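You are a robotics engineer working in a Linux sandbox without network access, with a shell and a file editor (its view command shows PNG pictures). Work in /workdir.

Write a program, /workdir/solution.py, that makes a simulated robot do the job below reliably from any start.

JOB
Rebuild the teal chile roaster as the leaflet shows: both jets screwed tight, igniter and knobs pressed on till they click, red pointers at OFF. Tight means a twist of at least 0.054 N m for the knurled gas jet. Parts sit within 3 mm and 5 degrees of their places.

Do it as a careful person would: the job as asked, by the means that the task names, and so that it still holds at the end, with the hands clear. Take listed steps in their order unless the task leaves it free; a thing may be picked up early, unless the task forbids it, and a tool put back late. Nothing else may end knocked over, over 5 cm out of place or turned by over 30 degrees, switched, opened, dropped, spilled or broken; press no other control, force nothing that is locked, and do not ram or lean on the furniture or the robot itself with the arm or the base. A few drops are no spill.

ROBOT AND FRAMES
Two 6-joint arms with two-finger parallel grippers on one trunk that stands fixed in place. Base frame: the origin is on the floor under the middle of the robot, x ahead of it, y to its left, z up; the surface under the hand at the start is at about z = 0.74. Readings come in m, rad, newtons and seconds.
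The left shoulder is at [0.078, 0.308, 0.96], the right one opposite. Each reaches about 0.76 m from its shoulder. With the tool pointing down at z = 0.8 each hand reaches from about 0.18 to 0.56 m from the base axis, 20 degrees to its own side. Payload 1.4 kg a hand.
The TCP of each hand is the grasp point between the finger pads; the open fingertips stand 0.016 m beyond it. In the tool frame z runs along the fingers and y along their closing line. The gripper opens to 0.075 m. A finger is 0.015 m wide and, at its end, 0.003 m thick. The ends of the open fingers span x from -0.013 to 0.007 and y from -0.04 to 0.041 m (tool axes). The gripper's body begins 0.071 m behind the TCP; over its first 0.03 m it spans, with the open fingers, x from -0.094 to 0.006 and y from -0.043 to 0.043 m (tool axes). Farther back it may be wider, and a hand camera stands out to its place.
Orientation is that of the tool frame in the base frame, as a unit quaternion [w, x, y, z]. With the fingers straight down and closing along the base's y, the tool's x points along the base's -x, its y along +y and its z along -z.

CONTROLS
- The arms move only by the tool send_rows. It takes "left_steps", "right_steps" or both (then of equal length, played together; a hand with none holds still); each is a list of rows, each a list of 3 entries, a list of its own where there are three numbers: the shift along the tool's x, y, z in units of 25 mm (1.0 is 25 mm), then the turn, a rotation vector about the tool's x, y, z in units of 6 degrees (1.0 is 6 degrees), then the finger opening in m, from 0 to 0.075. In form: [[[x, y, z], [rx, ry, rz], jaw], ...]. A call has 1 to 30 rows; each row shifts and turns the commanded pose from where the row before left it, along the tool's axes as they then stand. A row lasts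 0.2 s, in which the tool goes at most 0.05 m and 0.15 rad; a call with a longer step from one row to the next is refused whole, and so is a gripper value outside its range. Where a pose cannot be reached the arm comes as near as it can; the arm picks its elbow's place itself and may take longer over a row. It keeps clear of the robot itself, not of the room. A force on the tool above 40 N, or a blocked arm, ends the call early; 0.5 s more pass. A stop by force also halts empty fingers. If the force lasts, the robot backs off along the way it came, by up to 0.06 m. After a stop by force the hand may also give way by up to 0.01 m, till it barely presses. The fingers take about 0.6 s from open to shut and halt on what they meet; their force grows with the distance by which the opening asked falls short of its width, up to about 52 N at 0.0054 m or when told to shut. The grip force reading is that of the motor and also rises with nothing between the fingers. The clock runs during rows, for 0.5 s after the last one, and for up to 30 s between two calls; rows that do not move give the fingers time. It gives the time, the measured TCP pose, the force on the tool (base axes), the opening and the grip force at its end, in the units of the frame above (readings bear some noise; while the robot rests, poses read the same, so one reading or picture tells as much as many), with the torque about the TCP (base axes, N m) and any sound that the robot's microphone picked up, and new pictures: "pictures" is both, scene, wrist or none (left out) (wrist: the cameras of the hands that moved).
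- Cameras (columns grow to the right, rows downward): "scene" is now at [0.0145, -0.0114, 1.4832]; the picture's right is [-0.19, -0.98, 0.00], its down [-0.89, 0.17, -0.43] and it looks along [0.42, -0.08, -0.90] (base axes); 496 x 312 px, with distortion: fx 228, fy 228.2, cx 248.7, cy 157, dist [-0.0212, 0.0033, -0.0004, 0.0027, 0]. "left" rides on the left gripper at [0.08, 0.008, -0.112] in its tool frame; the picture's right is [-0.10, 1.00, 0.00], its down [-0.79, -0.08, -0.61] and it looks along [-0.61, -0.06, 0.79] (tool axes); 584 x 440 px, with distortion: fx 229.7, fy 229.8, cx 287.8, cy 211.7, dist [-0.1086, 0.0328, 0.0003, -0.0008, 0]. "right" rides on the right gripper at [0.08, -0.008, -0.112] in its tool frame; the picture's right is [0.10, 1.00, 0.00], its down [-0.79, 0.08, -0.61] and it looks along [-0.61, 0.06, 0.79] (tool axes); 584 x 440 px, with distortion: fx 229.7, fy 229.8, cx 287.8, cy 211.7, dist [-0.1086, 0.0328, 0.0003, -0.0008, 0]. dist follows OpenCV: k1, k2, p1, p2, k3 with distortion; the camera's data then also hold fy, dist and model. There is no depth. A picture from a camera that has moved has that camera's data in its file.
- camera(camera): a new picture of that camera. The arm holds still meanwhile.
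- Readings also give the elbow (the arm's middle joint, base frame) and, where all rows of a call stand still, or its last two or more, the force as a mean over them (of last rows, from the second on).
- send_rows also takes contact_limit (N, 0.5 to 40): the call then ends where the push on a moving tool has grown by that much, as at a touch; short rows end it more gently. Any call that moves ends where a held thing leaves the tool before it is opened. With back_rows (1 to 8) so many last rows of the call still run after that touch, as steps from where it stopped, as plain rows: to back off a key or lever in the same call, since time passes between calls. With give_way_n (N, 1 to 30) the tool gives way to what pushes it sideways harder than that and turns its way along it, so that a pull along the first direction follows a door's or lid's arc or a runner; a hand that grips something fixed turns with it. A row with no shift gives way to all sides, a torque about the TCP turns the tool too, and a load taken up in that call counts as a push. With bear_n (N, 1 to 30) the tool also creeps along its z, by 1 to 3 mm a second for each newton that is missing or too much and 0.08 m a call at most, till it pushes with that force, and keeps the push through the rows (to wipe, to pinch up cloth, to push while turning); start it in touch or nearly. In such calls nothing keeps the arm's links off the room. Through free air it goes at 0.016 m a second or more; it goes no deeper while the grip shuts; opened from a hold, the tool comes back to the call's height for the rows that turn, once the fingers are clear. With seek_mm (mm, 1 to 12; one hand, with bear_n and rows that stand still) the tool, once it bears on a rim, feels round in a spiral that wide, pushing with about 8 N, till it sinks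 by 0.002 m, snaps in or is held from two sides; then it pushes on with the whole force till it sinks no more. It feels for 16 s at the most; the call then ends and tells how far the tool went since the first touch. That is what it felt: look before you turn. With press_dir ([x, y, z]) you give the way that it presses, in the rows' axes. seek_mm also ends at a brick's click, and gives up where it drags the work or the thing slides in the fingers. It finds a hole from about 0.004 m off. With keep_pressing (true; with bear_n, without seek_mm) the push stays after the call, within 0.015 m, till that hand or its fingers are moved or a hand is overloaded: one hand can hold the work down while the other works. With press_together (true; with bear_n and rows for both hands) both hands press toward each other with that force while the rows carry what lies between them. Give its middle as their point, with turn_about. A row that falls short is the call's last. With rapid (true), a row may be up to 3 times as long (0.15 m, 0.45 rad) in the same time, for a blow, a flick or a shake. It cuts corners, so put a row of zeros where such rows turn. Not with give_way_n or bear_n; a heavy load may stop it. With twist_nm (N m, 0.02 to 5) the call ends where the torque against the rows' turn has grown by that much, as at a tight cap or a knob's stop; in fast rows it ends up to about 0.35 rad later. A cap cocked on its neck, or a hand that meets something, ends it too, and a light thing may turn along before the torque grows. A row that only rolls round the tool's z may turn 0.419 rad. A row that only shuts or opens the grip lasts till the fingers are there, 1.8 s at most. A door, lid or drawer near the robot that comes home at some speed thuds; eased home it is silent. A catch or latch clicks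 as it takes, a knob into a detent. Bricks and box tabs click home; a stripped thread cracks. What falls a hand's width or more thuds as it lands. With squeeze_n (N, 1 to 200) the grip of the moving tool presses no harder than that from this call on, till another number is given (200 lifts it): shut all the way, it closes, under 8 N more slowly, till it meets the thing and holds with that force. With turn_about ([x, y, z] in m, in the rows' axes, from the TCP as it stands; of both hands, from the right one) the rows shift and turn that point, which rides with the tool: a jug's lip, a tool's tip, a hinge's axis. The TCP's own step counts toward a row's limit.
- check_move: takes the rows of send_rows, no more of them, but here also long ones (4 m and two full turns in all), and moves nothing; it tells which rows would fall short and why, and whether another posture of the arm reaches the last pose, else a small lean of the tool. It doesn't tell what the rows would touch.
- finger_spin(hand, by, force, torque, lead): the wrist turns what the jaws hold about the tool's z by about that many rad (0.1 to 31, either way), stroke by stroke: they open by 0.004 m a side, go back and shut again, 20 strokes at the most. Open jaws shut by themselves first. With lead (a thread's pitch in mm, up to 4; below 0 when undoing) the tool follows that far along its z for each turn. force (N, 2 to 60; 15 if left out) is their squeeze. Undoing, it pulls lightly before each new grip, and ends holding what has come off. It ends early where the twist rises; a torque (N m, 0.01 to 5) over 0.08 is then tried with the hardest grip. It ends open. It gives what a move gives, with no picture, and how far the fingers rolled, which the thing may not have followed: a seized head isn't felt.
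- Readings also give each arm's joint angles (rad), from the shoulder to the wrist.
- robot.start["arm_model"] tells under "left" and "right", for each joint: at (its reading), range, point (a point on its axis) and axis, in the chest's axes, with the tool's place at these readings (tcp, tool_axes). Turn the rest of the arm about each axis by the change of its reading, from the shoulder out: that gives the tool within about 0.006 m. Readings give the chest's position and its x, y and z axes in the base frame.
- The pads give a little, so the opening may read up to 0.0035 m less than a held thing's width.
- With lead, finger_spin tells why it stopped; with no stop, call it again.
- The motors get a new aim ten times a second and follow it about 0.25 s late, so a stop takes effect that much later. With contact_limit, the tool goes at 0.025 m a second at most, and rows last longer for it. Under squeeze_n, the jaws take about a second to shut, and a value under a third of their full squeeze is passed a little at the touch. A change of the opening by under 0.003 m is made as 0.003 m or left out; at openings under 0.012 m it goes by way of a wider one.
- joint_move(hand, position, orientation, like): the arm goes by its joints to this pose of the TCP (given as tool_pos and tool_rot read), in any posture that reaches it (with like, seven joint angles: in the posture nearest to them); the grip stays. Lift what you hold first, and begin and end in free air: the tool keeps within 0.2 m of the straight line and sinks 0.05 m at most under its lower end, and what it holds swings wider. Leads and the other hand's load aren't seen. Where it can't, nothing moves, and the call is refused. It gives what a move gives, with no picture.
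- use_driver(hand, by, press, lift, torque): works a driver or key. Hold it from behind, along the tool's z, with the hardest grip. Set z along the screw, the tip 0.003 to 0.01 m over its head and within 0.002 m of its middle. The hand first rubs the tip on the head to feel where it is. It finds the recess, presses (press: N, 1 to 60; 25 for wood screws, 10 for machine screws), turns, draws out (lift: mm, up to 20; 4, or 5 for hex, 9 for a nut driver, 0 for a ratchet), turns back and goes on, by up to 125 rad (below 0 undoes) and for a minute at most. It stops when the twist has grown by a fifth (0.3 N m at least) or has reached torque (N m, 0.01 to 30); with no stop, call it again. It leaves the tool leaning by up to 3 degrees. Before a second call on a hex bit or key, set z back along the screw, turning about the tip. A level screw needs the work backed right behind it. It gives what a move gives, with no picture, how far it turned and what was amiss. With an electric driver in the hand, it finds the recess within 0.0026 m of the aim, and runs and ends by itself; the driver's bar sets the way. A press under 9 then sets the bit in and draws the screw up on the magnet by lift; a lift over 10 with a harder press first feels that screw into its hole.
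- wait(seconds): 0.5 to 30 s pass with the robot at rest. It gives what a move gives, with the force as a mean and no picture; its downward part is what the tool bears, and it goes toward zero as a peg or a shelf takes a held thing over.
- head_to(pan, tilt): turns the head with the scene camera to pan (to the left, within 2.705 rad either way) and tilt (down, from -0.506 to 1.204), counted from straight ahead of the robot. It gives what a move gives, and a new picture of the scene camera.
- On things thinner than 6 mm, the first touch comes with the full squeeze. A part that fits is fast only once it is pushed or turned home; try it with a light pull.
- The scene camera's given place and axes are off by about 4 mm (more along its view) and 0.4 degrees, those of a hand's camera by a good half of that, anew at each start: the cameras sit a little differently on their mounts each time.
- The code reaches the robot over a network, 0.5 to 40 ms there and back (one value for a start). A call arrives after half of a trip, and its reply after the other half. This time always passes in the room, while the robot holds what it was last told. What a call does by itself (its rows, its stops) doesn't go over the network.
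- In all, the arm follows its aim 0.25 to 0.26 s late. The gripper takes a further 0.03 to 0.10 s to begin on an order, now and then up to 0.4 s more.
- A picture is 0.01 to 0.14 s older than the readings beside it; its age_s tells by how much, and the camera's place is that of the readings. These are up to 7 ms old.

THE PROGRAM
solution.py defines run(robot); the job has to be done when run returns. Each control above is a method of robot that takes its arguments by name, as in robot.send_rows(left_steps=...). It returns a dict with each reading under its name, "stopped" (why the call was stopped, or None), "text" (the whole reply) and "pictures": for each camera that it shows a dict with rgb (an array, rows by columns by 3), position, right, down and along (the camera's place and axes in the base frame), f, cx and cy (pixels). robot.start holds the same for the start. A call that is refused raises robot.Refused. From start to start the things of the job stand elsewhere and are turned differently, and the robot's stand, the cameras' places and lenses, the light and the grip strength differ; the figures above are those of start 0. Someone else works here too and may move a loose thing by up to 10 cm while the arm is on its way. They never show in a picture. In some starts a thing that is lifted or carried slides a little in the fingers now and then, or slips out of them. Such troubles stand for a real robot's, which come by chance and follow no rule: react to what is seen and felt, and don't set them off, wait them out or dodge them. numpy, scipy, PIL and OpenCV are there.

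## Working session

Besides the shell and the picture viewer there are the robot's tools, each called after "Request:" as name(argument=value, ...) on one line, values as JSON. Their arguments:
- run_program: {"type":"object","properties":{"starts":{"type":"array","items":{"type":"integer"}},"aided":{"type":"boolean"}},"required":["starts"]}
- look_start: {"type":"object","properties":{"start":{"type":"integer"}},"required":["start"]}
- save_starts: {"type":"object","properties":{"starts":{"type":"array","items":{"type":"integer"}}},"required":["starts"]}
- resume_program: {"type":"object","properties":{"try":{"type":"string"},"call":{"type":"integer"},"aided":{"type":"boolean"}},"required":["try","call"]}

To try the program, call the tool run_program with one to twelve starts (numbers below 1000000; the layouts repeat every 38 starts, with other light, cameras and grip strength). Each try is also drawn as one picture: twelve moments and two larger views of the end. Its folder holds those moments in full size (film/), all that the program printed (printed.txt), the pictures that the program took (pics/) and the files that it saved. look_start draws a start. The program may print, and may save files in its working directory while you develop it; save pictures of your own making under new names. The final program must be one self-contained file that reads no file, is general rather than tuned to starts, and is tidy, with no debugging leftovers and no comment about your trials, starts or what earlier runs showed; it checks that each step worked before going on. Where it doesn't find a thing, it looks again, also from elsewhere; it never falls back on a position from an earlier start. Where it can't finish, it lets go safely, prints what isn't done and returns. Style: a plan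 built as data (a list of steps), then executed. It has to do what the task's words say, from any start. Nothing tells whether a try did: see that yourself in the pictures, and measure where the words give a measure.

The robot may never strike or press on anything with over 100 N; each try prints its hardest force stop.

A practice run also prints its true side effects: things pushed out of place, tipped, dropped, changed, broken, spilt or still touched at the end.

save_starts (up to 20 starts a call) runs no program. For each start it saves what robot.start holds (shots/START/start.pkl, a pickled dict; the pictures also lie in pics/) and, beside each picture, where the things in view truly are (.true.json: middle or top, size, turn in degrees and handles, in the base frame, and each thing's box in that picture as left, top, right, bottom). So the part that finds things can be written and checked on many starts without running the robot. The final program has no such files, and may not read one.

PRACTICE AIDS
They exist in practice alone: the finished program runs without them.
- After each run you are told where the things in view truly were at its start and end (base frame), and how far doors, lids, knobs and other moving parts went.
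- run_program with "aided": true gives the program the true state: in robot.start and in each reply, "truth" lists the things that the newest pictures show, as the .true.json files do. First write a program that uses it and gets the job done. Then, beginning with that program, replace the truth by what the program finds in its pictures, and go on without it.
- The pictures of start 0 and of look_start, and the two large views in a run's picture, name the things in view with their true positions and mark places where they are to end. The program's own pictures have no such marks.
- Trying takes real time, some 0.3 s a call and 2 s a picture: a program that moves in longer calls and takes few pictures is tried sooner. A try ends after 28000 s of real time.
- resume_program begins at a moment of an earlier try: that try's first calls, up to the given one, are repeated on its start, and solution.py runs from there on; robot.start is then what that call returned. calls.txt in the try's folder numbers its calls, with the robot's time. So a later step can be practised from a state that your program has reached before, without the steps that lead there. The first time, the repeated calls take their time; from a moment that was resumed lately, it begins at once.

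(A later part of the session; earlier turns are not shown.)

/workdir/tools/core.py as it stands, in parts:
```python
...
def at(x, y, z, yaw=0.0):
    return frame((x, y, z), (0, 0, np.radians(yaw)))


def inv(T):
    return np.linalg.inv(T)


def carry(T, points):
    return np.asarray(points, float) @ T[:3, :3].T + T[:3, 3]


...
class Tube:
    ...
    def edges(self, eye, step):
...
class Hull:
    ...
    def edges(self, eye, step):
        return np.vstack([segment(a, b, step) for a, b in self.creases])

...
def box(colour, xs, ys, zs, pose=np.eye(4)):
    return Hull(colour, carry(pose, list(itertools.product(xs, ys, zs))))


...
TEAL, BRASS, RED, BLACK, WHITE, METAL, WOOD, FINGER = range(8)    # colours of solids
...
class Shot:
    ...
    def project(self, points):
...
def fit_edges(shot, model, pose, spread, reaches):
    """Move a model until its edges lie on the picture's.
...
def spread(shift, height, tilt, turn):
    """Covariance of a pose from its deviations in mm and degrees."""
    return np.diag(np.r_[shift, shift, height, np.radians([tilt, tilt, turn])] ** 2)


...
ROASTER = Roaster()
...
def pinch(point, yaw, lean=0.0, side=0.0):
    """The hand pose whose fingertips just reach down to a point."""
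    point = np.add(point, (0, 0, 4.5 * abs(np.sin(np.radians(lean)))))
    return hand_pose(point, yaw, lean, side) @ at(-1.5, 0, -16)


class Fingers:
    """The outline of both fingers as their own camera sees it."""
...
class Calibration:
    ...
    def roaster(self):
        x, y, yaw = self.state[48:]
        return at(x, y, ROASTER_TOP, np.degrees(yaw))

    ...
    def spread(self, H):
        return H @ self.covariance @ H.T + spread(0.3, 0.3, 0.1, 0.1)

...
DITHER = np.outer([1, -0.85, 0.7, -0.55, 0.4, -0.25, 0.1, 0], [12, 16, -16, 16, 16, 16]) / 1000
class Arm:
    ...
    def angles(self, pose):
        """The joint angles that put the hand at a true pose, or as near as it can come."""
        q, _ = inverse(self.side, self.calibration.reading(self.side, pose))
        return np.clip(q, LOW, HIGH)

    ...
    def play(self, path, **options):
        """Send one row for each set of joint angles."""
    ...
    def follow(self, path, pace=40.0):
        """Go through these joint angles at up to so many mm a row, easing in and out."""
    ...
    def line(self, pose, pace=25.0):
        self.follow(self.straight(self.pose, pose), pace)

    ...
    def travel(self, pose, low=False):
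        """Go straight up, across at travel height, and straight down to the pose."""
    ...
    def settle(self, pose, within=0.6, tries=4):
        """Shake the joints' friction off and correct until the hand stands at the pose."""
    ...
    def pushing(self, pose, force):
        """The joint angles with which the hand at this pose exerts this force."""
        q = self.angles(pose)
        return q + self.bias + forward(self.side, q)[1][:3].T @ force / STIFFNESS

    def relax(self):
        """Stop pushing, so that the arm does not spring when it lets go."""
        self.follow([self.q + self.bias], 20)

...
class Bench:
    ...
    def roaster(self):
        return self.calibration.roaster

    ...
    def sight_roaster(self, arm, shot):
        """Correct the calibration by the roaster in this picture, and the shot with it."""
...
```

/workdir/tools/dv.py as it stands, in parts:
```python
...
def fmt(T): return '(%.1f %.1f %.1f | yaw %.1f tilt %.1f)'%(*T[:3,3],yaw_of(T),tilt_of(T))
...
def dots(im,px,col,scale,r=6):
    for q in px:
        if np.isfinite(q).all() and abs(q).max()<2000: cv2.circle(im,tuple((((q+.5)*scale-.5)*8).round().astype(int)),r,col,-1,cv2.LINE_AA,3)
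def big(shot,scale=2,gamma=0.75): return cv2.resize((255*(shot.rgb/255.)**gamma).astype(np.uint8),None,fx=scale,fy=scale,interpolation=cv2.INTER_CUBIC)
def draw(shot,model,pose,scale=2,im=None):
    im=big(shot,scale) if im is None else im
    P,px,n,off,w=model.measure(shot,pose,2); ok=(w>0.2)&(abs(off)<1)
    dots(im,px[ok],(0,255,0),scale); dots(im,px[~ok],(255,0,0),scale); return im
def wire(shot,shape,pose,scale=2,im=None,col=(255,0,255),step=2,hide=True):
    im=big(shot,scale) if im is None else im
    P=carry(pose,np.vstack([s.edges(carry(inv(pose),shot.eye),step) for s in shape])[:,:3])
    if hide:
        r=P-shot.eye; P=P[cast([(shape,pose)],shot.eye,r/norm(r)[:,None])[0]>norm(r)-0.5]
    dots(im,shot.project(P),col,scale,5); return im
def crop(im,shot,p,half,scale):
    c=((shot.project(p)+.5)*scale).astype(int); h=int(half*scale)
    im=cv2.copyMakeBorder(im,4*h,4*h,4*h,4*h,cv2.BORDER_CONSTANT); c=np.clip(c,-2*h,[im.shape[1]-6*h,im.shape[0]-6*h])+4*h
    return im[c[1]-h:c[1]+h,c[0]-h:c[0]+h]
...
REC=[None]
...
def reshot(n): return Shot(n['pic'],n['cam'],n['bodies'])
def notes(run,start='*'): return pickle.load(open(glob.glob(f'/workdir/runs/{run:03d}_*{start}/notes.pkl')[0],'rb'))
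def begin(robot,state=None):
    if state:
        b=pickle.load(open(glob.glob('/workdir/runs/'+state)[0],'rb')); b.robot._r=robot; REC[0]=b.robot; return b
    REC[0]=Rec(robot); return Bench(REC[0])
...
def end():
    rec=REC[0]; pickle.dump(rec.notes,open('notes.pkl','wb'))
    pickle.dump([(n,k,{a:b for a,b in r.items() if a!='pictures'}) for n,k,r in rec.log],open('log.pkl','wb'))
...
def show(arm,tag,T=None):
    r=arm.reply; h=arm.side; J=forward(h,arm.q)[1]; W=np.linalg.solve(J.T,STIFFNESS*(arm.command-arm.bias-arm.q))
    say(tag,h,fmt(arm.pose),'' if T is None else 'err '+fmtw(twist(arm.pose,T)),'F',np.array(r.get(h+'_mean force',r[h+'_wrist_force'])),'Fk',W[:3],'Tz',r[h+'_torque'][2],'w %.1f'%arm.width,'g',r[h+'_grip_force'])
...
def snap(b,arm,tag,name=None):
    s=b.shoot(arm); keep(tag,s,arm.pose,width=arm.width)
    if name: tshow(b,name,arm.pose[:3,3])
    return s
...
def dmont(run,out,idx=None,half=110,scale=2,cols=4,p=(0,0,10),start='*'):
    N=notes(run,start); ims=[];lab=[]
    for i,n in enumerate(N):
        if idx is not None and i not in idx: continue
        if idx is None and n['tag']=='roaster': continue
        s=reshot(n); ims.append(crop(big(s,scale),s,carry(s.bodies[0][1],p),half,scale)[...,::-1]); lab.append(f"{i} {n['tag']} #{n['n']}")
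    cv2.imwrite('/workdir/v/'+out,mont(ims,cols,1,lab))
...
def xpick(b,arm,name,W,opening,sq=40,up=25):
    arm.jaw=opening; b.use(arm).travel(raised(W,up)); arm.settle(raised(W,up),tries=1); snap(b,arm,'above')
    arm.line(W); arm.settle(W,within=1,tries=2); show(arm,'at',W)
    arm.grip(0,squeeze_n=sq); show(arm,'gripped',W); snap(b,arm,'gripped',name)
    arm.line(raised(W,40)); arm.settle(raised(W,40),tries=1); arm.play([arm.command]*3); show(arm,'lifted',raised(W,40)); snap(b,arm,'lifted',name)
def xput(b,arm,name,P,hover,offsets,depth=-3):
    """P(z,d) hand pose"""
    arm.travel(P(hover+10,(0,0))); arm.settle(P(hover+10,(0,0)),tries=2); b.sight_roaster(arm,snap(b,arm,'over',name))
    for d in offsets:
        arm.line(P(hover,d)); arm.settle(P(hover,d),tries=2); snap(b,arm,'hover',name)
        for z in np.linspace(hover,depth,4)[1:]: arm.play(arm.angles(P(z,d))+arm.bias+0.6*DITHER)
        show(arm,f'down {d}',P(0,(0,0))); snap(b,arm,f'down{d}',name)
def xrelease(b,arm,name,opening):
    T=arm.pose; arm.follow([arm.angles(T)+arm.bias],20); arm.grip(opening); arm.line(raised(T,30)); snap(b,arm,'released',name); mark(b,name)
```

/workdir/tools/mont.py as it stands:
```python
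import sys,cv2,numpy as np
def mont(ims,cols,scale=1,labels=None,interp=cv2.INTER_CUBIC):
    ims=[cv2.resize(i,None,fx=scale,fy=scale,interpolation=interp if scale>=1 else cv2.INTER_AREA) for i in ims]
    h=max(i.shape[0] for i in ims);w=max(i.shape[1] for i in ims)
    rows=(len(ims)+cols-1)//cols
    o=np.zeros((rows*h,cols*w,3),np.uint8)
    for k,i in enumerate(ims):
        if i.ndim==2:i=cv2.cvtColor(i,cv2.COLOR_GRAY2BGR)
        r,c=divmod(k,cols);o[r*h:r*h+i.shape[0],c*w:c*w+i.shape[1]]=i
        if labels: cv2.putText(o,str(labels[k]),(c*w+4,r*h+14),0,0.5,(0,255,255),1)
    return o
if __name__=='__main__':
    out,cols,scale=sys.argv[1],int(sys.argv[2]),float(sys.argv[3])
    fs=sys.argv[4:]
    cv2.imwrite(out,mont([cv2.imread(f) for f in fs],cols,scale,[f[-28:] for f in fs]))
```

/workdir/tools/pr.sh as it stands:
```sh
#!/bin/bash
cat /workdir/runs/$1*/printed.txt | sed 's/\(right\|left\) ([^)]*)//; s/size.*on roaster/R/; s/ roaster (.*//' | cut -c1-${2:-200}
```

Request:
resume_program(try="026_start2", call=672, aided=true)

```text
start 2: the program crashed; ended at 1103 s after 23 calls; force stops 1, the hardest at 40 N; side effects: mill spindle is still touched; picture: runs/028_start2/film.png
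truly, at the start (base frame, m): chile roaster middle [0.573, 0.0, 0.779], turned -90.0 degrees; burner body middle [0.647, 0.221, 0.767], turned -90.0 degrees; large flame ring middle [0.647, 0.367, 0.753], turned -90.0 degrees; large flame cover middle [0.498, 0.365, 0.752], turned -90.0 degrees; small flame ring middle [0.53, 0.183, 0.753], turned -90.0 degrees; small flame cover middle [0.53, 0.255, 0.753], turned -90.0 degrees; pan support middle [0.47, -0.274, 0.784], turned -179.0 degrees; pan support middle [0.471, -0.314, 0.784], turned -179.0 degrees; pan support middle [0.472, -0.354, 0.784], turned -179.0 degrees; pan support middle [0.472, -0.394, 0.784], turned -179.0 degrees; roasting screen middle [0.622, -0.3, 0.758], turned -90.0 degrees; knurled gas jet middle [0.427, -0.175, 0.77], turned -89.0 degrees; knurled gas jet middle [0.473, -0.174, 0.77], turned -89.0 degrees; spark igniter middle [0.45, -0.225, 0.769], turned -89.0 degrees; gas knob middle [0.445, 0.187, 0.76], turned -65.0 degrees; gas knob middle [0.397, 0.273, 0.758], turned -73.0 degrees
truly, at the end (base frame, m): chile roaster middle [0.329, 0.0, 0.779], turned -94.0 degrees; burner body middle [0.352, -0.002, 0.822], turned -93.0 degrees; large flame cover middle [0.356, -0.007, 0.841], turned -150.0 degrees; small flame ring middle [0.352, -0.002, 0.843], turned -120.0 degrees; small flame cover middle [0.52, 0.289, 0.753], turned -87.0 degrees; pan support middle [0.47, -0.274, 0.784], turned -179.0 degrees; pan support middle [0.471, -0.314, 0.784], turned -179.0 degrees; pan support middle [0.472, -0.354, 0.784], turned -179.0 degrees; pan support middle [0.472, -0.394, 0.784], turned -179.0 degrees; roasting screen middle [0.622, -0.3, 0.758], turned -90.0 degrees; spark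 igniter middle [0.277, 0.004, 0.817], turned -66.0 degrees; gas knob middle [0.445, 0.187, 0.76], turned -65.0 degrees; gas knob middle [0.397, 0.273, 0.758], turned -73.0 degrees; mill spindle middle [0.429, 0.536, 0.838], turned -107.0 degrees; spindle block middle [0.436, 0.555, 0.758], turned -102.0 degrees; crank washer middle [0.442, 0.581, 0.778], turned -102.0 degrees

#684 t1081    truth gas knob [397. 273. 758.] yaw -73.0 tilt 12 z [0.739, 0.776] size [0.04, 0.038, 0.028] | on roaster [ 25.8 277.1 -42. ] roaster (351.9 -1.6 800.0 | yaw -4.0 tilt 0.0)
#686 t1083 push 25 left (365.0 208.3 821.8 | yaw 178.5 tilt 5.3) err (146.7 144.9 -14.5 | 5.6 -0.0 39.6) F [-0.4 -0.1  0.5] Fk [-168.1 -103.6  -22.1] Tz 0.04 w 0.0 g 37.8
#688 t1085 push 29 left (363.0 210.8 816.3 | yaw -179.0 tilt 6.0) err (144.7 147.4 -20.0 | 6.3 0.1 39.6) F [ 0.2 -0.5  0.6] Fk [-165.9 -104.7  -20.1] Tz -0.04 w 0.0 g 37.7
#689 t1085    truth gas knob [397. 273. 758.] yaw -73.0 tilt 12 z [0.739, 0.776] size [0.04, 0.038, 0.028] | on roaster [ 25.8 277.1 -42. ] roaster (351.9 -1.6 800.0 | yaw -4.0 tilt 0.0)
#694 t1097 gas knob not in truth
#694 t1097 == checkpoint gas knob
   #695 t1102 send_rows: stops so far: 1, the hardest at 40 N | stopped in row 25 (left hand): the force on the tool passed its limit at 40 N (the readings are from after the stop); the commanded pose is now the measured one
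Traceback (most recent call last):
  File "solution.py", line 13, in run
    xpick(b,L,name,X@G,32,200)
    ~~~~~^^^^^^^^^^^^^^^^^^^^^
  File "/workdir/tools/dv.py", line 143, in xpick
    arm.jaw=opening; b.use(arm).travel(raised(W,up)); arm.settle(raised(W,up),tries=1); snap(b,arm,'above')
                     ~~~~~~~~~~~~~~~~~^^^^^^^^^^^^^^
  File "/workdir/tools/core.py", line 679, in travel
    self.follow(self.straight(self.pose, start)
    ~~~~~~~~~~~^^^^^^^^^^^^^^^^^^^^^^^^^^^^^^^^
  File "/workdir/tools/core.py", line 653, in follow
    self.play(np.transpose([np.interp(times, marks, joint) for joint in path.T]))
    ~~~~~~~~~^^^^^^^^^^^^^^^^^^^^^^^^^^^^^^^^^^^^^^^^^^^^^^^^^^^^^^^^^^^^^^^^^^^^
  File "/workdir/tools/core.py", line 640, in play
    raise Trouble(f"the {self.side} arm stopped: {self.reply['stopped']}")
core.Trouble: the left arm stopped: stopped in row 25 (left hand): the force on the tool passed its limit at 40 N (the readings are from after the stop); the commanded pose is now the measured one
```

```bash
cd /workdir; tools/pr.sh 028 200 | grep -v '^#[0-9]* t[0-9]*$' | head -90; python - <<'E'
import sys; sys.path.insert(0,'tools')
from dv import *
dmont(28,'a.png',half=90,scale=1.5,cols=6)
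E
```

```text
#674 t1073 push 5  err (153.6 131.7 13.8 | 0.9 0.2 39.6) F [-1.2  0.3  0.6] Fk [-176.  -103.2  -32.2] Tz 0.0 w 0.0 g 37.3
#676 t1075 push 9  err (152.4 134.3 8.5 | 1.6 0.3 39.7) F [-0.1 -0.   0.5] Fk [-174.3 -104.2  -30.4] Tz 0.02 w 0.0 g 37.7
#678 t1077 push 13  err (152.1 136.7 3.3 | 2.7 0.2 39.7) F [-0.2 -0.2  0.9] Fk [-176.  -102.7  -29.3] Tz 0.01 w 0.0 g 37.4
#679 t1077    truth gas knob [445. 187. 760.] yaw -65.0 tilt 0 z [0.746, 0.774] R [ 79.7 194.6 -40. ]
#681 t1079 push 17  err (148.8 139.5 -4.1 | 3.8 0.4 39.8) F [-1.7  0.4  0.2] Fk [-171.2 -103.7  -25.2] Tz -0.01 w 0.0 g 37.6
#683 t1081 push 21  err (147.8 141.6 -9.0 | 4.7 -0.0 39.6) F [0.  0.1 0.6] Fk [-168.4 -103.1  -23.9] Tz 0.05 w 0.0 g 37.2
#684 t1081    truth gas knob [397. 273. 758.] yaw -73.0 tilt 12 z [0.739, 0.776] R [ 25.8 277.1 -42. ]
#686 t1083 push 25  err (146.7 144.9 -14.5 | 5.6 -0.0 39.6) F [-0.4 -0.1  0.5] Fk [-168.1 -103.6  -22.1] Tz 0.04 w 0.0 g 37.8
#688 t1085 push 29  err (144.7 147.4 -20.0 | 6.3 0.1 39.6) F [ 0.2 -0.5  0.6] Fk [-165.9 -104.7  -20.1] Tz -0.04 w 0.0 g 37.7
#689 t1085    truth gas knob [397. 273. 758.] yaw -73.0 tilt 12 z [0.739, 0.776] R [ 25.8 277.1 -42. ]
#694 t1097 gas knob not in truth
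#694 t1097 == checkpoint gas knob
   #695 t1102 send_rows: stops so far: 1, the hardest at 40 N | stopped in row 25 (left hand): the force on the tool passed its limit at 40 N (the readings are from after the stop); the commanded pose
Traceback (most recent call last):
  File "solution.py", line 13, in run
    xpick(b,L,name,X@G,32,200)
    ~~~~~^^^^^^^^^^^^^^^^^^^^^
  File "/workdir/tools/dv.py", line 143, in xpick
    arm.jaw=opening; b.use(arm).travel(raised(W,up)); arm.settle(raised(W,up),tries=1); snap(b,arm,'above')
                     ~~~~~~~~~~~~~~~~~^^^^^^^^^^^^^^
  File "/workdir/tools/core.py", line 679, in travel
    self.follow(self.straight(self.pose, start)
    ~~~~~~~~~~~^^^^^^^^^^^^^^^^^^^^^^^^^^^^^^^^
  File "/workdir/tools/core.py", line 653, in follow
    self.play(np.transpose([np.interp(times, marks, joint) for joint in path.T]))
    ~~~~~~~~~^^^^^^^^^^^^^^^^^^^^^^^^^^^^^^^^^^^^^^^^^^^^^^^^^^^^^^^^^^^^^^^^^^^^
  File "/workdir/tools/core.py", line 640, in play
    raise Trouble(f"the {self.side} arm stopped: {self.reply['stopped']}")
core.Trouble: the left arm stopped: stopped in row 25 (left hand): the force on the tool passed its limit at 40 N (the readings are from after the stop); the commanded pose is now the measured one
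```

View /workdir/v/a.png

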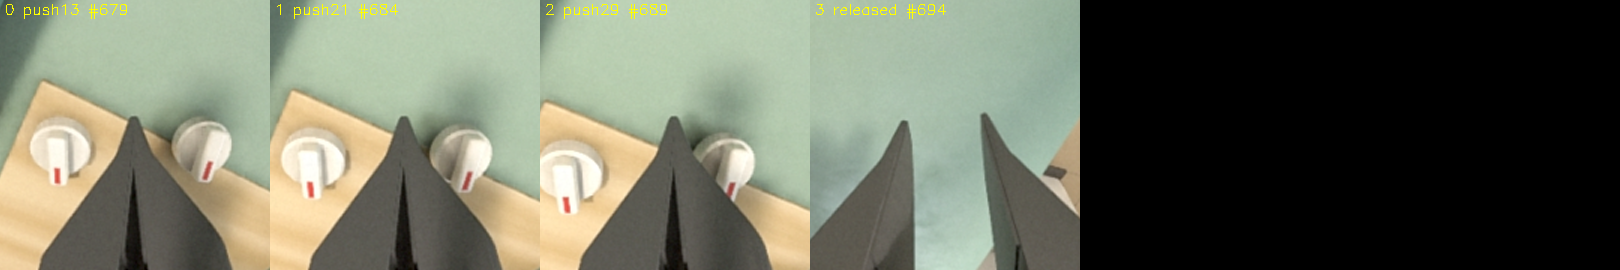

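```bash
cd /workdir; cat > solution.py <<'E'
import sys; sys.path.insert(0,'/workdir/tools')
from dv import *
def press(b,arm,name):
    T=arm.pose
    for f in(5,9,13,17,21,25,29):
        arm.follow([arm.pushing(T,np.array([0,0,-f]))],15); arm.play([arm.command]*2); show(arm,f'push {f}',T)
        if 'snap' in arm.reply['text'] or 'click' in arm.reply['text'] or f in (29,): snap(b,arm,f'push{f}',name); break
    arm.relax()
def run(robot):
    b=begin(robot,'024*/state524.pkl'); L,R=b.arms; rb=REC[0]
    try:
        name='gas knob'; X=at(445,187,746,25); G=pinch((0,0,16),0,0); arm=L
        xpick(b,L,name,X@G,32,200)
        xput(b,L,name,lambda z,d:b.roaster@at(-139.8+d[0],56+d[1],z,0)@G,24,[(0,0)],depth=0); press(b,L,name); xrelease(b,L,name,30)
        X=at(398,273,744,17)
        xpick(b,L,name,X@G,32,200)
        P=lambda z,y:b.roaster@at(-139.8,-56,z,y)@G
        arm.travel(P(34,0)); arm.settle(P(34,0),tries=2); b.sight_roaster(arm,snap(b,arm,'over',name))
        for y in(-40,-15,0):
            arm.line(P(22,y)); arm.settle(P(22,y),tries=3); snap(b,arm,'hover',name)
            for z in (14,8,0): arm.play(arm.angles(P(z,y))+arm.bias+0.6*DITHER)
            show(arm,f'down {y}',P(0,y)); snap(b,arm,f'down{y}',name)
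        press(b,L,name); xrelease(b,L,name,30)
        name='pan support'; G=pinch((0,0,50),0,0)
        S=lambda a:at(0,0,0,a)@at(101.65,0,0,180)
        X=at(470,-274,746,1)@at(-19.5,0,0)
        xpick(b,R,name,X@G,24,200,up=35)
        xput(b,R,name,lambda z,d:b.roaster@S(225)@at(*d,z)@G,22,[(0,2.5),(2.5,0),(0,1.2),(0,0)]); xrelease(b,R,name,24)
    finally: end()
E
```

```text
(no output)
```

Request:
resume_program(try="024_start2", call=524, aided=true)

```text
start 2: the program ran to its end; ended at 1070 s after 155 calls; force stops 0; side effects: none; picture: runs/029_start2/film.png
truly, at the start (base frame, m): chile roaster middle [0.573, 0.0, 0.779], turned -90.0 degrees; burner body middle [0.647, 0.221, 0.767], turned -90.0 degrees; large flame ring middle [0.647, 0.367, 0.753], turned -90.0 degrees; large flame cover middle [0.498, 0.365, 0.752], turned -90.0 degrees; small flame ring middle [0.53, 0.183, 0.753], turned -90.0 degrees; small flame cover middle [0.53, 0.255, 0.753], turned -90.0 degrees; pan support middle [0.47, -0.274, 0.784], turned -179.0 degrees; pan support middle [0.471, -0.314, 0.784], turned -179.0 degrees; pan support middle [0.472, -0.354, 0.784], turned -179.0 degrees; pan support middle [0.472, -0.394, 0.784], turned -179.0 degrees; roasting screen middle [0.622, -0.3, 0.758], turned -90.0 degrees; knurled gas jet middle [0.427, -0.175, 0.77], turned -89.0 degrees; knurled gas jet middle [0.473, -0.174, 0.77], turned -89.0 degrees; spark igniter middle [0.45, -0.225, 0.769], turned -89.0 degrees; gas knob middle [0.445, 0.187, 0.76], turned -65.0 degrees; gas knob middle [0.397, 0.273, 0.758], turned -73.0 degrees
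truly, at the end (base frame, m): chile roaster middle [0.329, 0.0, 0.779], turned -94.0 degrees; burner body middle [0.352, -0.002, 0.822], turned -93.0 degrees; large flame ring middle [0.357, -0.007, 0.834], turned -147.0 degrees; large flame cover middle [0.357, -0.008, 0.841], turned -150.0 degrees; small flame ring middle [0.53, 0.183, 0.753], turned -90.0 degrees; small flame cover middle [0.53, 0.255, 0.753], turned -90.0 degrees; pan support middle [0.291, -0.05, 0.856], turned -139.0 degrees; pan support middle [0.471, -0.313, 0.784], turned -179.0 degrees; pan support middle [0.471, -0.353, 0.784], turned -179.0 degrees; pan support middle [0.472, -0.393, 0.784], turned -179.0 degrees; roasting screen middle [0.622, -0.3, 0.758], turned -90.0 degrees; spark igniter middle [0.277, 0.004, 0.817], turned -66.0 degrees; gas knob middle [0.217, 0.063, 0.816], turned -94.0 degrees; gas knob middle [0.21, -0.046, 0.817], turned -93.0 degrees; mill spindle middle [0.445, 0.498, 0.838], turned -90.0 degrees; crank washer middle [0.445, 0.548, 0.778], turned -90.0 degrees
8 | yaw -3.9 tilt 0.4) score 0.71 n 334 (0.3 0.2 -2.2 | -0.2 0.3 0.1)
#650 t1031    truth pan support [289. -50. 857.] yaw -139.0 tilt 0 z [0.819, 0.896] size [0.062, 0.008, 0.077] | on roaster [-59.4 -52.7  57. ] roaster (351.9 -1.6 800.0 | yaw -4.0 tilt 0.0)
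#653 t1038 down (0, 2.5) right (275.0 -64.3 885.2 | yaw 66.4 tilt 1.4) err (-1.5 2.7 19.2 | 1.1 -0.8 -0.1) F [ 1.9  1.5 11.9] Fk [  1.2   1.4 -11.6] Tz -0.06 w 7.6 g 55.7
#654 t1038    truth pan support [289. -49. 856.] yaw -139.0 tilt 1 z [0.817, 0.895] size [0.062, 0.008, 0.077] | on roaster [-59.5 -51.7  56. ] roaster (351.9 -1.6 800.0 | yaw -4.0 tilt 0.0)
#657 t1041    truth pan support [292. -50. 858.] yaw -139.0 tilt 0 z [0.819, 0.896] size [0.062, 0.008, 0.077] | on roaster [-56.4 -52.5  58. ] roaster (351.9 -1.6 800.0 | yaw -4.0 tilt 0.0)
#660 t1047 down (2.5, 0) right (277.5 -65.4 884.9 | yaw 56.8 tilt 1.0) err (1.0 1.6 18.9 | 0.8 -0.7 0.3) F [-0.4 -0.2  9.4] Fk [  1.5   1.2 -11.4] Tz 0.04 w 7.6 g 55.5
#661 t1047    truth pan support [291. -51. 856.] yaw -139.0 tilt 1 z [0.817, 0.895] size [0.062, 0.008, 0.077] | on roaster [-57.3 -53.5  56. ] roaster (351.9 -1.6 800.0 | yaw -4.0 tilt 0.0)
#664 t1051    truth pan support [289. -51. 859.] yaw -139.0 tilt 0 z [0.82, 0.897] size [0.062, 0.008, 0.077] | on roaster [-59.3 -53.7  59. ] roaster (351.9 -1.6 800.0 | yaw -4.0 tilt 0.0)
#667 t1057 down (0, 1.2) right (274.9 -65.6 884.9 | yaw 67.1 tilt 1.3) err (-1.6 1.4 18.9 | 1.1 -0.8 0.0) F [-1.4 -0.4  9.5] Fk [  3.2   3.  -11. ] Tz -0.02 w 7.6 g 55.9
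#668 t1057    truth pan support [289. -51. 856.] yaw -139.0 tilt 1 z [0.817, 0.895] size [0.062, 0.008, 0.077] | on roaster [-59.3 -53.7  56. ] roaster (351.9 -1.6 800.0 | yaw -4.0 tilt 0.0)
#671 t1060    truth pan support [290. -52. 859.] yaw -139.0 tilt 0 z [0.82, 0.897] size [0.062, 0.008, 0.077] | on roaster [-58.3 -54.6  59. ] roaster (351.9 -1.6 800.0 | yaw -4.0 tilt 0.0)
#674 t1067 down (0, 0) right (276.0 -66.0 884.7 | yaw 63.5 tilt 1.2) err (-0.5 1.0 18.7 | 0.9 -0.7 0.0) F [-0.3  0.3  9.2] Fk [  0.7   0.1 -11.8] Tz 0.03 w 7.6 g 55.9
#675 t1067    truth pan support [290. -51. 856.] yaw -139.0 tilt 1 z [0.817, 0.895] size [0.062, 0.008, 0.077] | on roaster [-58.3 -53.6  56. ] roaster (351.9 -1.6 800.0 | yaw -4.0 tilt 0.0)
#679 t1070    truth pan support [291. -50. 856.] yaw -139.0 tilt 0 z [0.817, 0.894] size [0.062, 0.008, 0.077] | on roaster [-57.4 -52.5  56. ] roaster (351.9 -1.6 800.0 | yaw -4.0 tilt 0.0)
#679 t1070 == checkpoint pan support
```

```bash
cd /workdir; tools/pr.sh 029 170 | grep -v '^#[0-9]* t[0-9]*$' | head -90; python - <<'E'
import sys; sys.path.insert(0,'tools')
from dv import *
dmont(29,'a.png',half=90,scale=1.5,cols=7)
E
```

```text
#530 t871 at  err (-1.2 -0.3 -0.0 | 0.2 -0.1 0.2) F [ 0.4  1.1 -0.8] Fk [ 3.2 -0.4  0. ] Tz 0.02 w 32.2 g 0.0
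#531 t872 gripped  err (-1.0 -0.4 0.4 | 0.2 -0.1 0.2) F [-3.2  0.5  0.3] Fk [ 2.1 -0.1 -0.2] Tz -0.01 w 10.9 g 55.7
#532 t872    truth gas knob [446. 186. 760.] yaw -64.0 tilt 0 z [0.746, 0.774] R [ 80.7 193.7 -40. ]
#535 t876 lifted  err (-0.7 -1.0 0.1 | 0.0 0.0 -0.2) F [-0.2  0.3  0.1] Fk [ 0.3  0.1 -0. ] Tz 0.01 w 10.9 g 56.2
#536 t876    truth gas knob [446. 186. 800.] yaw -64.0 tilt 0 z [0.786, 0.814] R [ 80.7 193.7   0. ]
#540 t884    truth gas knob [218.  63. 849.] yaw -93.0 tilt 0 z [0.834, 0.863] R [-138.1   55.1   49. ]
#544 t889    truth gas knob [218.  63. 837.] yaw -94.0 tilt 0 z [0.823, 0.851] R [-138.1   55.1   37. ]
#547 t895 down (0, 0)  err (-0.1 0.1 3.8 | 0.0 0.3 0.1) F [-1.4  0.6  2.3] Fk [-1.9  1.1 -2.9] Tz 0.05 w 10.9 g 55.5
#548 t895    truth gas knob [217.  63. 817.] yaw -94.0 tilt 0 z [0.803, 0.831] R [-139.1   55.    17. ]
#550 t897 push 5  err (0.2 0.2 -0.7 | 0.2 -0.2 -0.0) F [-0.6  1.1  3.9] Fk [ 0.2  0.4 -4.6] Tz -0.03 w 10.9 g 56.7
#552 t899 push 9  err (0.2 0.5 -0.9 | 0.3 -0.1 -0.0) F [-0.3  0.8  7.6] Fk [-0.9  1.4 -8.5] Tz 0.02 w 10.9 g 56.0
#554 t901 push 13  err (0.6 0.7 -1.2 | 0.4 -0.1 0.1) F [-1.2  1.6 11. ] Fk [ -1.7   2.  -12.4] Tz -0.02 w 10.9 g 56.4
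#556 t904 push 17  err (0.8 0.8 -1.3 | 0.4 -0.2 0.1) F [ 0.1 -0.2 15.7] Fk [ -1.2   1.5 -16.3] Tz 0.01 w 10.9 g 56.5
   #557 t905 send_rows: heard: snap
#558 t906 push 21  err (0.7 1.0 -2.4 | 0.6 -0.2 -0.0) F [-1.   1.  18.9] Fk [ -1.4   1.9 -19.6] Tz -0.03 w 10.9 g 55.6
#560 t908 push 25  err (1.2 1.5 -2.9 | 0.7 -0.3 -0.0) F [-1.2  0.8 21.9] Fk [ -1.5   1.8 -23.3] Tz 0.1 w 10.9 g 55.9
#562 t910 push 29  err (0.2 0.9 -3.2 | 0.8 -0.4 -0.2) F [-1.1  1.7 25.7] Fk [ -0.2   2.4 -27.1] Tz 0.02 w 10.9 g 56.1
#563 t910    truth gas knob [217.  63. 816.] yaw -94.0 tilt 0 z [0.802, 0.83] R [-139.1   55.    16. ]
#568 t914    truth gas knob [217.  63. 816.] yaw -94.0 tilt 0 z [0.802, 0.83] R [-139.1   55.    16. ]
#568 t914 == checkpoint gas knob
#573 t923 at  err (0.1 0.4 0.7 | 0.1 0.1 0.1) F [ 0.6 -0.4  0.3] Fk [-0.2 -0.  -0.1] Tz -0.01 w 32.8 g 0.0
#574 t924 gripped  err (-0.5 0.0 2.0 | -0.1 0.4 0.1) F [-0.2  0.5  1.3] Fk [-2.7 -0.1 -0.7] Tz -0.01 w 10.9 g 56.1
#575 t924    truth gas knob [396. 271. 758.] yaw -72.0 tilt 9 z [0.741, 0.775] R [ 24.9 275.  -42. ]
#578 t928 lifted  err (-1.5 -0.6 -1.1 | 0.2 0.1 -0.3) F [-0.6  0.2 -0.4] Fk [0.8 0.1 0.2] Tz 0.0 w 10.9 g 55.9
#579 t928    truth gas knob [395. 271. 795.] yaw -73.0 tilt 9 z [0.778, 0.812] R [ 23.9 274.9  -5. ]
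#583 t936    truth gas knob [205. -47. 843.] yaw -94.0 tilt 9 z [0.826, 0.86] R [-143.4  -55.5   43. ]
#588 t945    truth gas knob [206. -45. 831.] yaw -134.0 tilt 9 z [0.814, 0.848] R [-142.6  -53.5   31. ]
#591 t952 down -40  err (0.9 -0.3 10.8 | -0.3 -0.4 0.1) F [ 0.2 -0.1  3.2] Fk [-0.4  0.6 -4.9] Tz -0.02 w 10.9 g 56.1
#592 t952    truth gas knob [208. -45. 821.] yaw -134.0 tilt 10 z [0.804, 0.838] R [-140.6  -53.3   21. ]
#597 t960    truth gas knob [207. -47. 832.] yaw -109.0 tilt 9 z [0.815, 0.849] R [-141.4  -55.4   32. ]
#600 t967 down -15  err (0.7 0.0 10.5 | -0.2 -0.2 0.2) F [ 0.5 -0.8  3.8] Fk [-1.   1.2 -5.1] Tz -0.01 w 10.9 g 55.6
#601 t967    truth gas knob [208. -46. 821.] yaw -109.0 tilt 9 z [0.804, 0.838] R [-140.5  -54.3   21. ]
#606 t975    truth gas knob [207. -47. 833.] yaw -94.0 tilt 9 z [0.817, 0.85] R [-141.4  -55.4   33. ]
#609 t981 down 0  err (1.1 0.3 10.7 | -0.1 -0.1 -0.1) F [-2.6  4.6  4.2] Fk [-2.7  3.3 -5.8] Tz -0.03 w 10.9 g 55.9
#610 t981    truth gas knob [208. -46. 821.] yaw -94.0 tilt 10 z [0.804, 0.838] R [-140.5  -54.3   21. ]
#612 t983 push 5  err (0.6 0.2 -0.7 | 0.2 -0.2 0.0) F [-0.7  0.9  4.2] Fk [-0.4  0.9 -4.9] Tz 0.0 w 10.9 g 55.9
#614 t985 push 9  err (0.8 0.3 -1.2 | 0.4 -0.2 0.0) F [-0.9  2.2  6.8] Fk [-1.9  3.5 -9.1] Tz -0.01 w 10.9 g 56.0
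#616 t987 push 13  err (1.2 0.6 -1.7 | 0.5 -0.2 0.1) F [-0.3  0.7 10.2] Fk [ -2.5   4.2 -13. ] Tz -0.02 w 10.9 g 56.1
#618 t989 push 17  err (1.0 0.6 -2.4 | 0.4 -0.5 0.0) F [ 0.6 -1.  14.4] Fk [ -0.2   0.9 -16.2] Tz -0.01 w 10.9 g 55.9
#620 t991 push 21  err (1.3 1.0 -3.0 | 0.7 -0.3 0.0) F [-0.1  0.8 18.2] Fk [ -2.    3.6 -20.3] Tz -0.02 w 10.9 g 55.9
#622 t993 push 25  err (1.5 1.0 -3.7 | 0.8 -0.4 0.1) F [ 0.2 -0.1 21.9] Fk [ -2.7   4.8 -24.2] Tz 0.02 w 10.9 g 55.8
#624 t995 push 29  err (1.0 1.4 -4.9 | 0.9 -0.4 0.0) F [ 0.4  0.7 25.8] Fk [ -2.1   4.1 -27.6] Tz 0.04 w 10.9 g 56.4
#625 t995    truth gas knob [208. -46. 820.] yaw -94.0 tilt 9 z [0.803, 0.837] R [-140.5  -54.3   20. ]
#630 t1000    truth gas knob [210. -46. 817.] yaw -93.0 tilt 0 z [0.803, 0.831] R [-138.5  -54.2   17. ]
#630 t1000 == checkpoint gas knob
#636 t1013 at  err (-0.9 0.0 -0.4 | 0.1 0.2 0.0) F [ 0.2  0.1 -0.1] Fk [0.3 0.  0.1] Tz 0.0 w 24.6 g 0.0
#637 t1014 gripped  err (-1.0 -0.9 -0.5 | -0.2 0.1 0.0) F [0.2 0.  0.2] Fk [1.1 0.2 0.2] Tz -0.01 w 7.6 g 55.8
#638 t1014    truth pan support [ 470. -273.  784.] yaw -179.0 tilt 0 z [0.746, 0.823] R [ 136.7 -262.5  -16. ]
#641 t1019 lifted  err (-1.5 -0.1 -4.2 | -0.2 0.5 -0.1) F [ 0.  -0.1 -1.2] Fk [ 0.3 -0.   0.4] Tz -0.04 w 7.6 g 56.0
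#642 t1019    truth pan support [ 470. -272.  821.] yaw -179.0 tilt 0 z [0.782, 0.859] R [ 136.6 -261.5   21. ]
#646 t1026    truth pan support [290. -52. 869.] yaw -139.0 tilt 0 z [0.83, 0.907] R [-58.3 -54.6  69. ]
#650 t1031    truth pan support [289. -50. 857.] yaw -139.0 tilt 0 z [0.819, 0.896] R [-59.4 -52.7  57. ]
#653 t1038 down (0, 2.5)  err (-1.5 2.7 19.2 | 1.1 -0.8 -0.1) F [ 1.9  1.5 11.9] Fk [  1.2   1.4 -11.6] Tz -0.06 w 7.6 g 55.7
#654 t1038    truth pan support [289. -49. 856.] yaw -139.0 tilt 1 z [0.817, 0.895] R [-59.5 -51.7  56. ]
#657 t1041    truth pan support [292. -50. 858.] yaw -139.0 tilt 0 z [0.819, 0.896] R [-56.4 -52.5  58. ]
#660 t1047 down (2.5, 0)  err (1.0 1.6 18.9 | 0.8 -0.7 0.3) F [-0.4 -0.2  9.4] Fk [  1.5   1.2 -11.4] Tz 0.04 w 7.6 g 55.5
#661 t1047    truth pan support [291. -51. 856.] yaw -139.0 tilt 1 z [0.817, 0.895] R [-57.3 -53.5  56. ]
#664 t1051    truth pan support [289. -51. 859.] yaw -139.0 tilt 0 z [0.82, 0.897] R [-59.3 -53.7  59. ]
#667 t1057 down (0, 1.2)  err (-1.6 1.4 18.9 | 1.1 -0.8 0.0) F [-1.4 -0.4  9.5] Fk [  3.2   3.  -11. ] Tz -0.02 w 7.6 g 55.9
#668 t1057    truth pan support [289. -51. 856.] yaw -139.0 tilt 1 z [0.817, 0.895] R [-59.3 -53.7  56. ]
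#671 t1060    truth pan support [290. -52. 859.] yaw -139.0 tilt 0 z [0.82, 0.897] R [-58.3 -54.6  59. ]
#674 t1067 down (0, 0)  err (-0.5 1.0 18.7 | 0.9 -0.7 0.0) F [-0.3  0.3  9.2] Fk [  0.7   0.1 -11.8] Tz 0.03 w 7.6 g 55.9
#675 t1067    truth pan support [290. -51. 856.] yaw -139.0 tilt 1 z [0.817, 0.895] R [-58.3 -53.6  56. ]
#679 t1070    truth pan support [291. -50. 856.] yaw -139.0 tilt 0 z [0.817, 0.894] R [-57.4 -52.5  56. ]
#679 t1070 == checkpoint pan support
```

View /workdir/v/a.png

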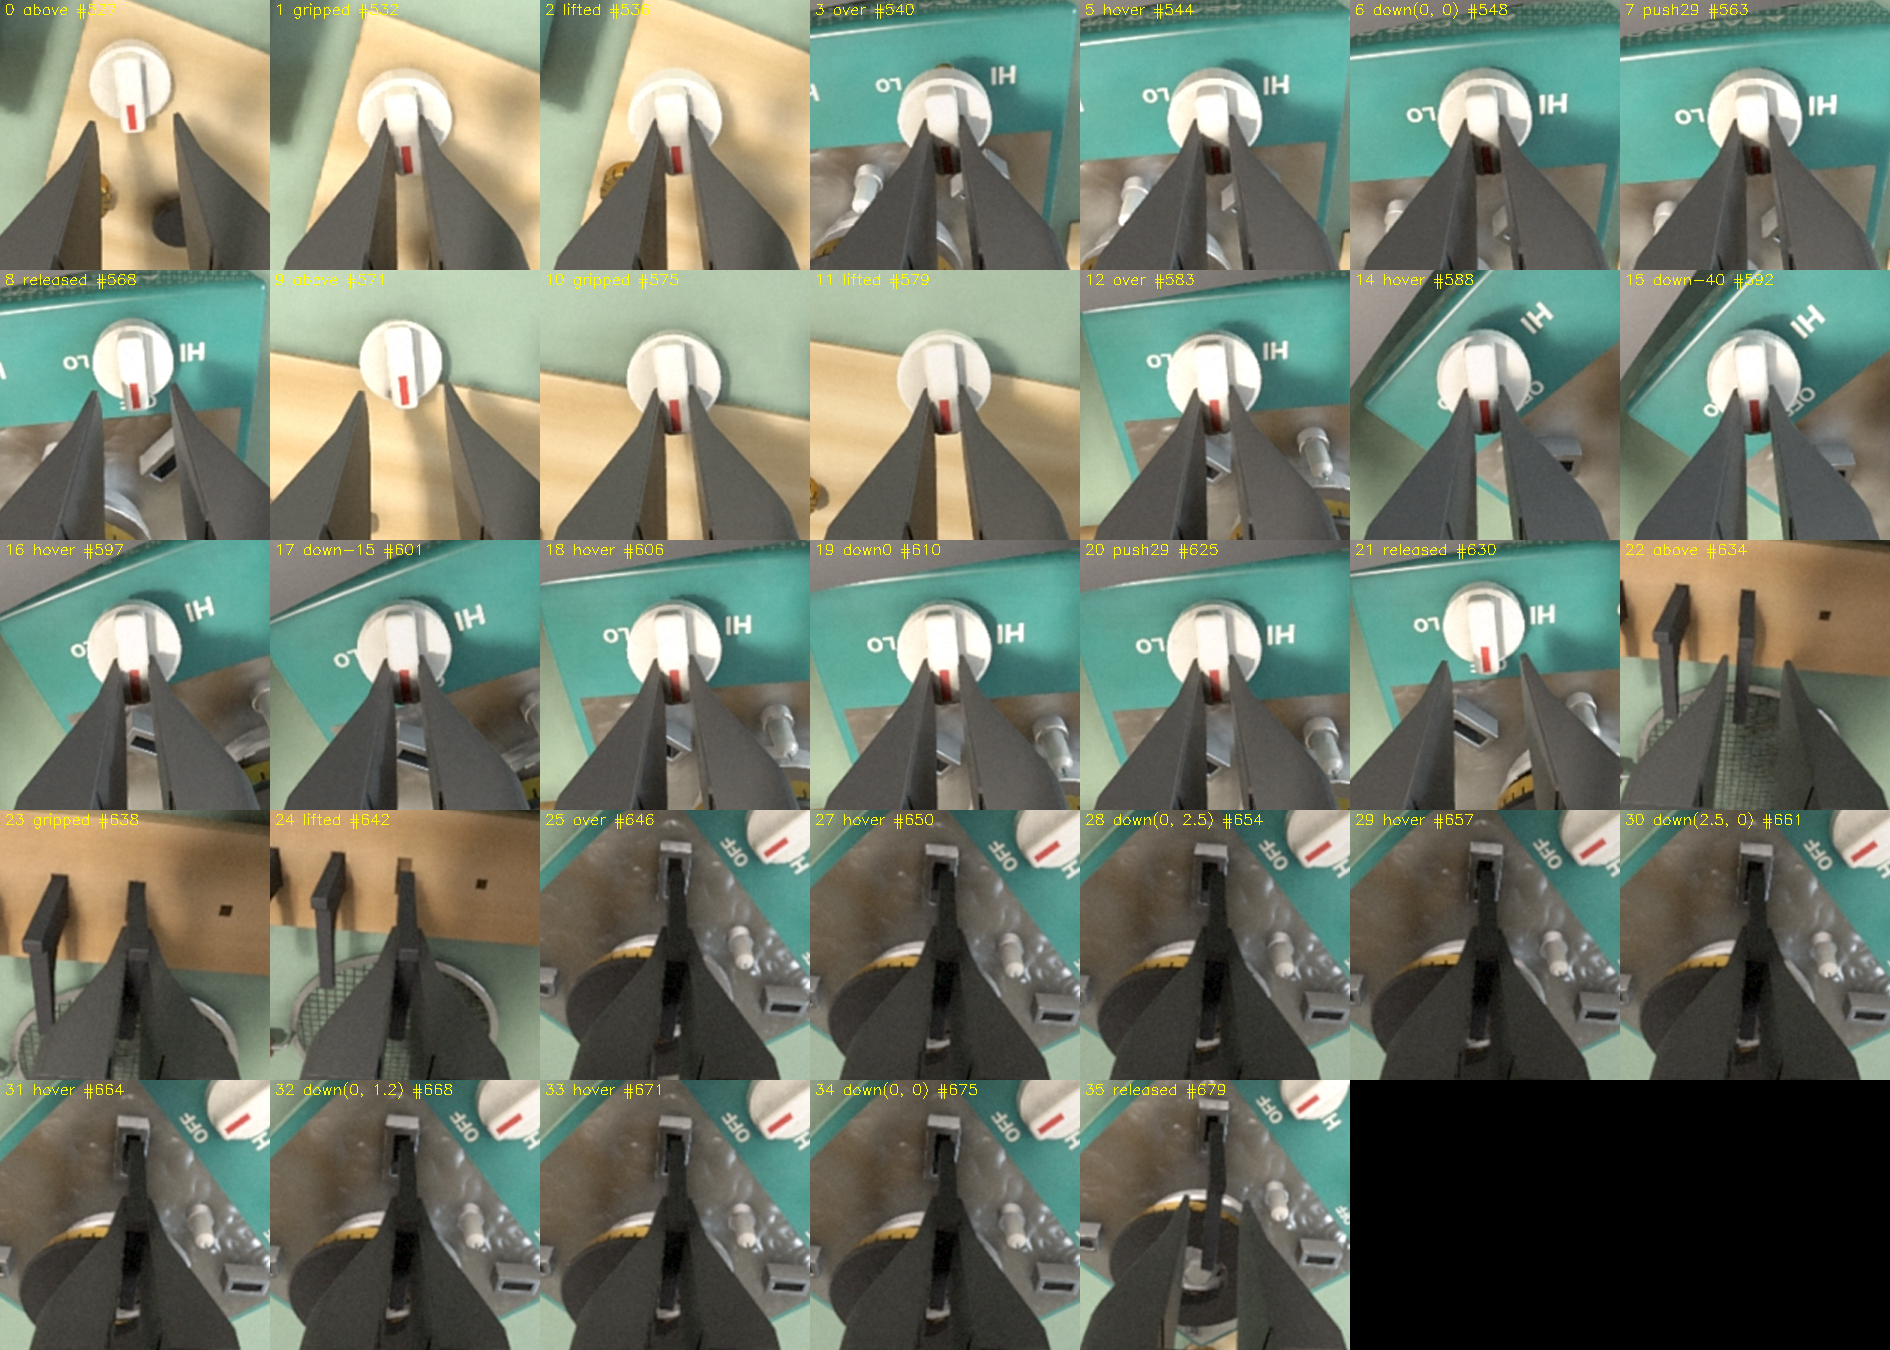

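```bash
cd /workdir; python - <<'E'
import sys; sys.path.insert(0,'tools')
from dv import *
N=notes(29)
SUP=[box(BLACK,(-11.5,11.5),(-3.2,3.2),(0,70))]
G=pinch((0,0,50),0,0)
ims=[]
for i in(24,25,33,34):
    n=N[i]; s=reshot(n); hand=n['pose']
    im=big(s,4,0.5)
    wire(s,SUP,hand@inv(G),4,im,hide=False)
    if i>24:
        f=fit_edges(s,ROASTER,N[26]['pose'],spread(3,3,1,1),(5,3,2,2)); draw(s,ROASTER,f.pose,4,im); print(fmt(f.pose),f.score,fmt(inv(f.pose)@hand@inv(G)), fmt(inv(N[26]['pose'])@hand@inv(G)))
    F=Fingers(n['width']); dots(im,s.project(carry(hand,F.edges[:,:3])),(255,255,0),4)
    ims.append(crop(im,s,carry(hand,(0,0,25)),100,4)[...,::-1])
cv2.imwrite('v/a.png',mont(ims,2,1))
E
```

```text
(352.2 -1.2 797.8 | yaw -3.9 tilt 0.5) 0.7083139479910766 (-73.5 -71.7 33.4 | yaw 45.1 tilt 0.5) (-73.4 -71.7 33.5 | yaw 45.1 tilt 0.4)
(353.3 -2.0 799.1 | yaw -4.0 tilt 0.4) 0.7126421466411663 (-73.6 -71.2 23.0 | yaw 44.9 tilt 0.4) (-72.6 -71.9 24.2 | yaw 44.9 tilt 0.5)
(353.3 -1.2 798.6 | yaw -4.0 tilt 0.4) 0.7103922671802582 (-73.3 -69.8 19.6 | yaw 45.0 tilt 1.5) (-72.3 -69.7 20.2 | yaw 44.9 tilt 1.5)
```

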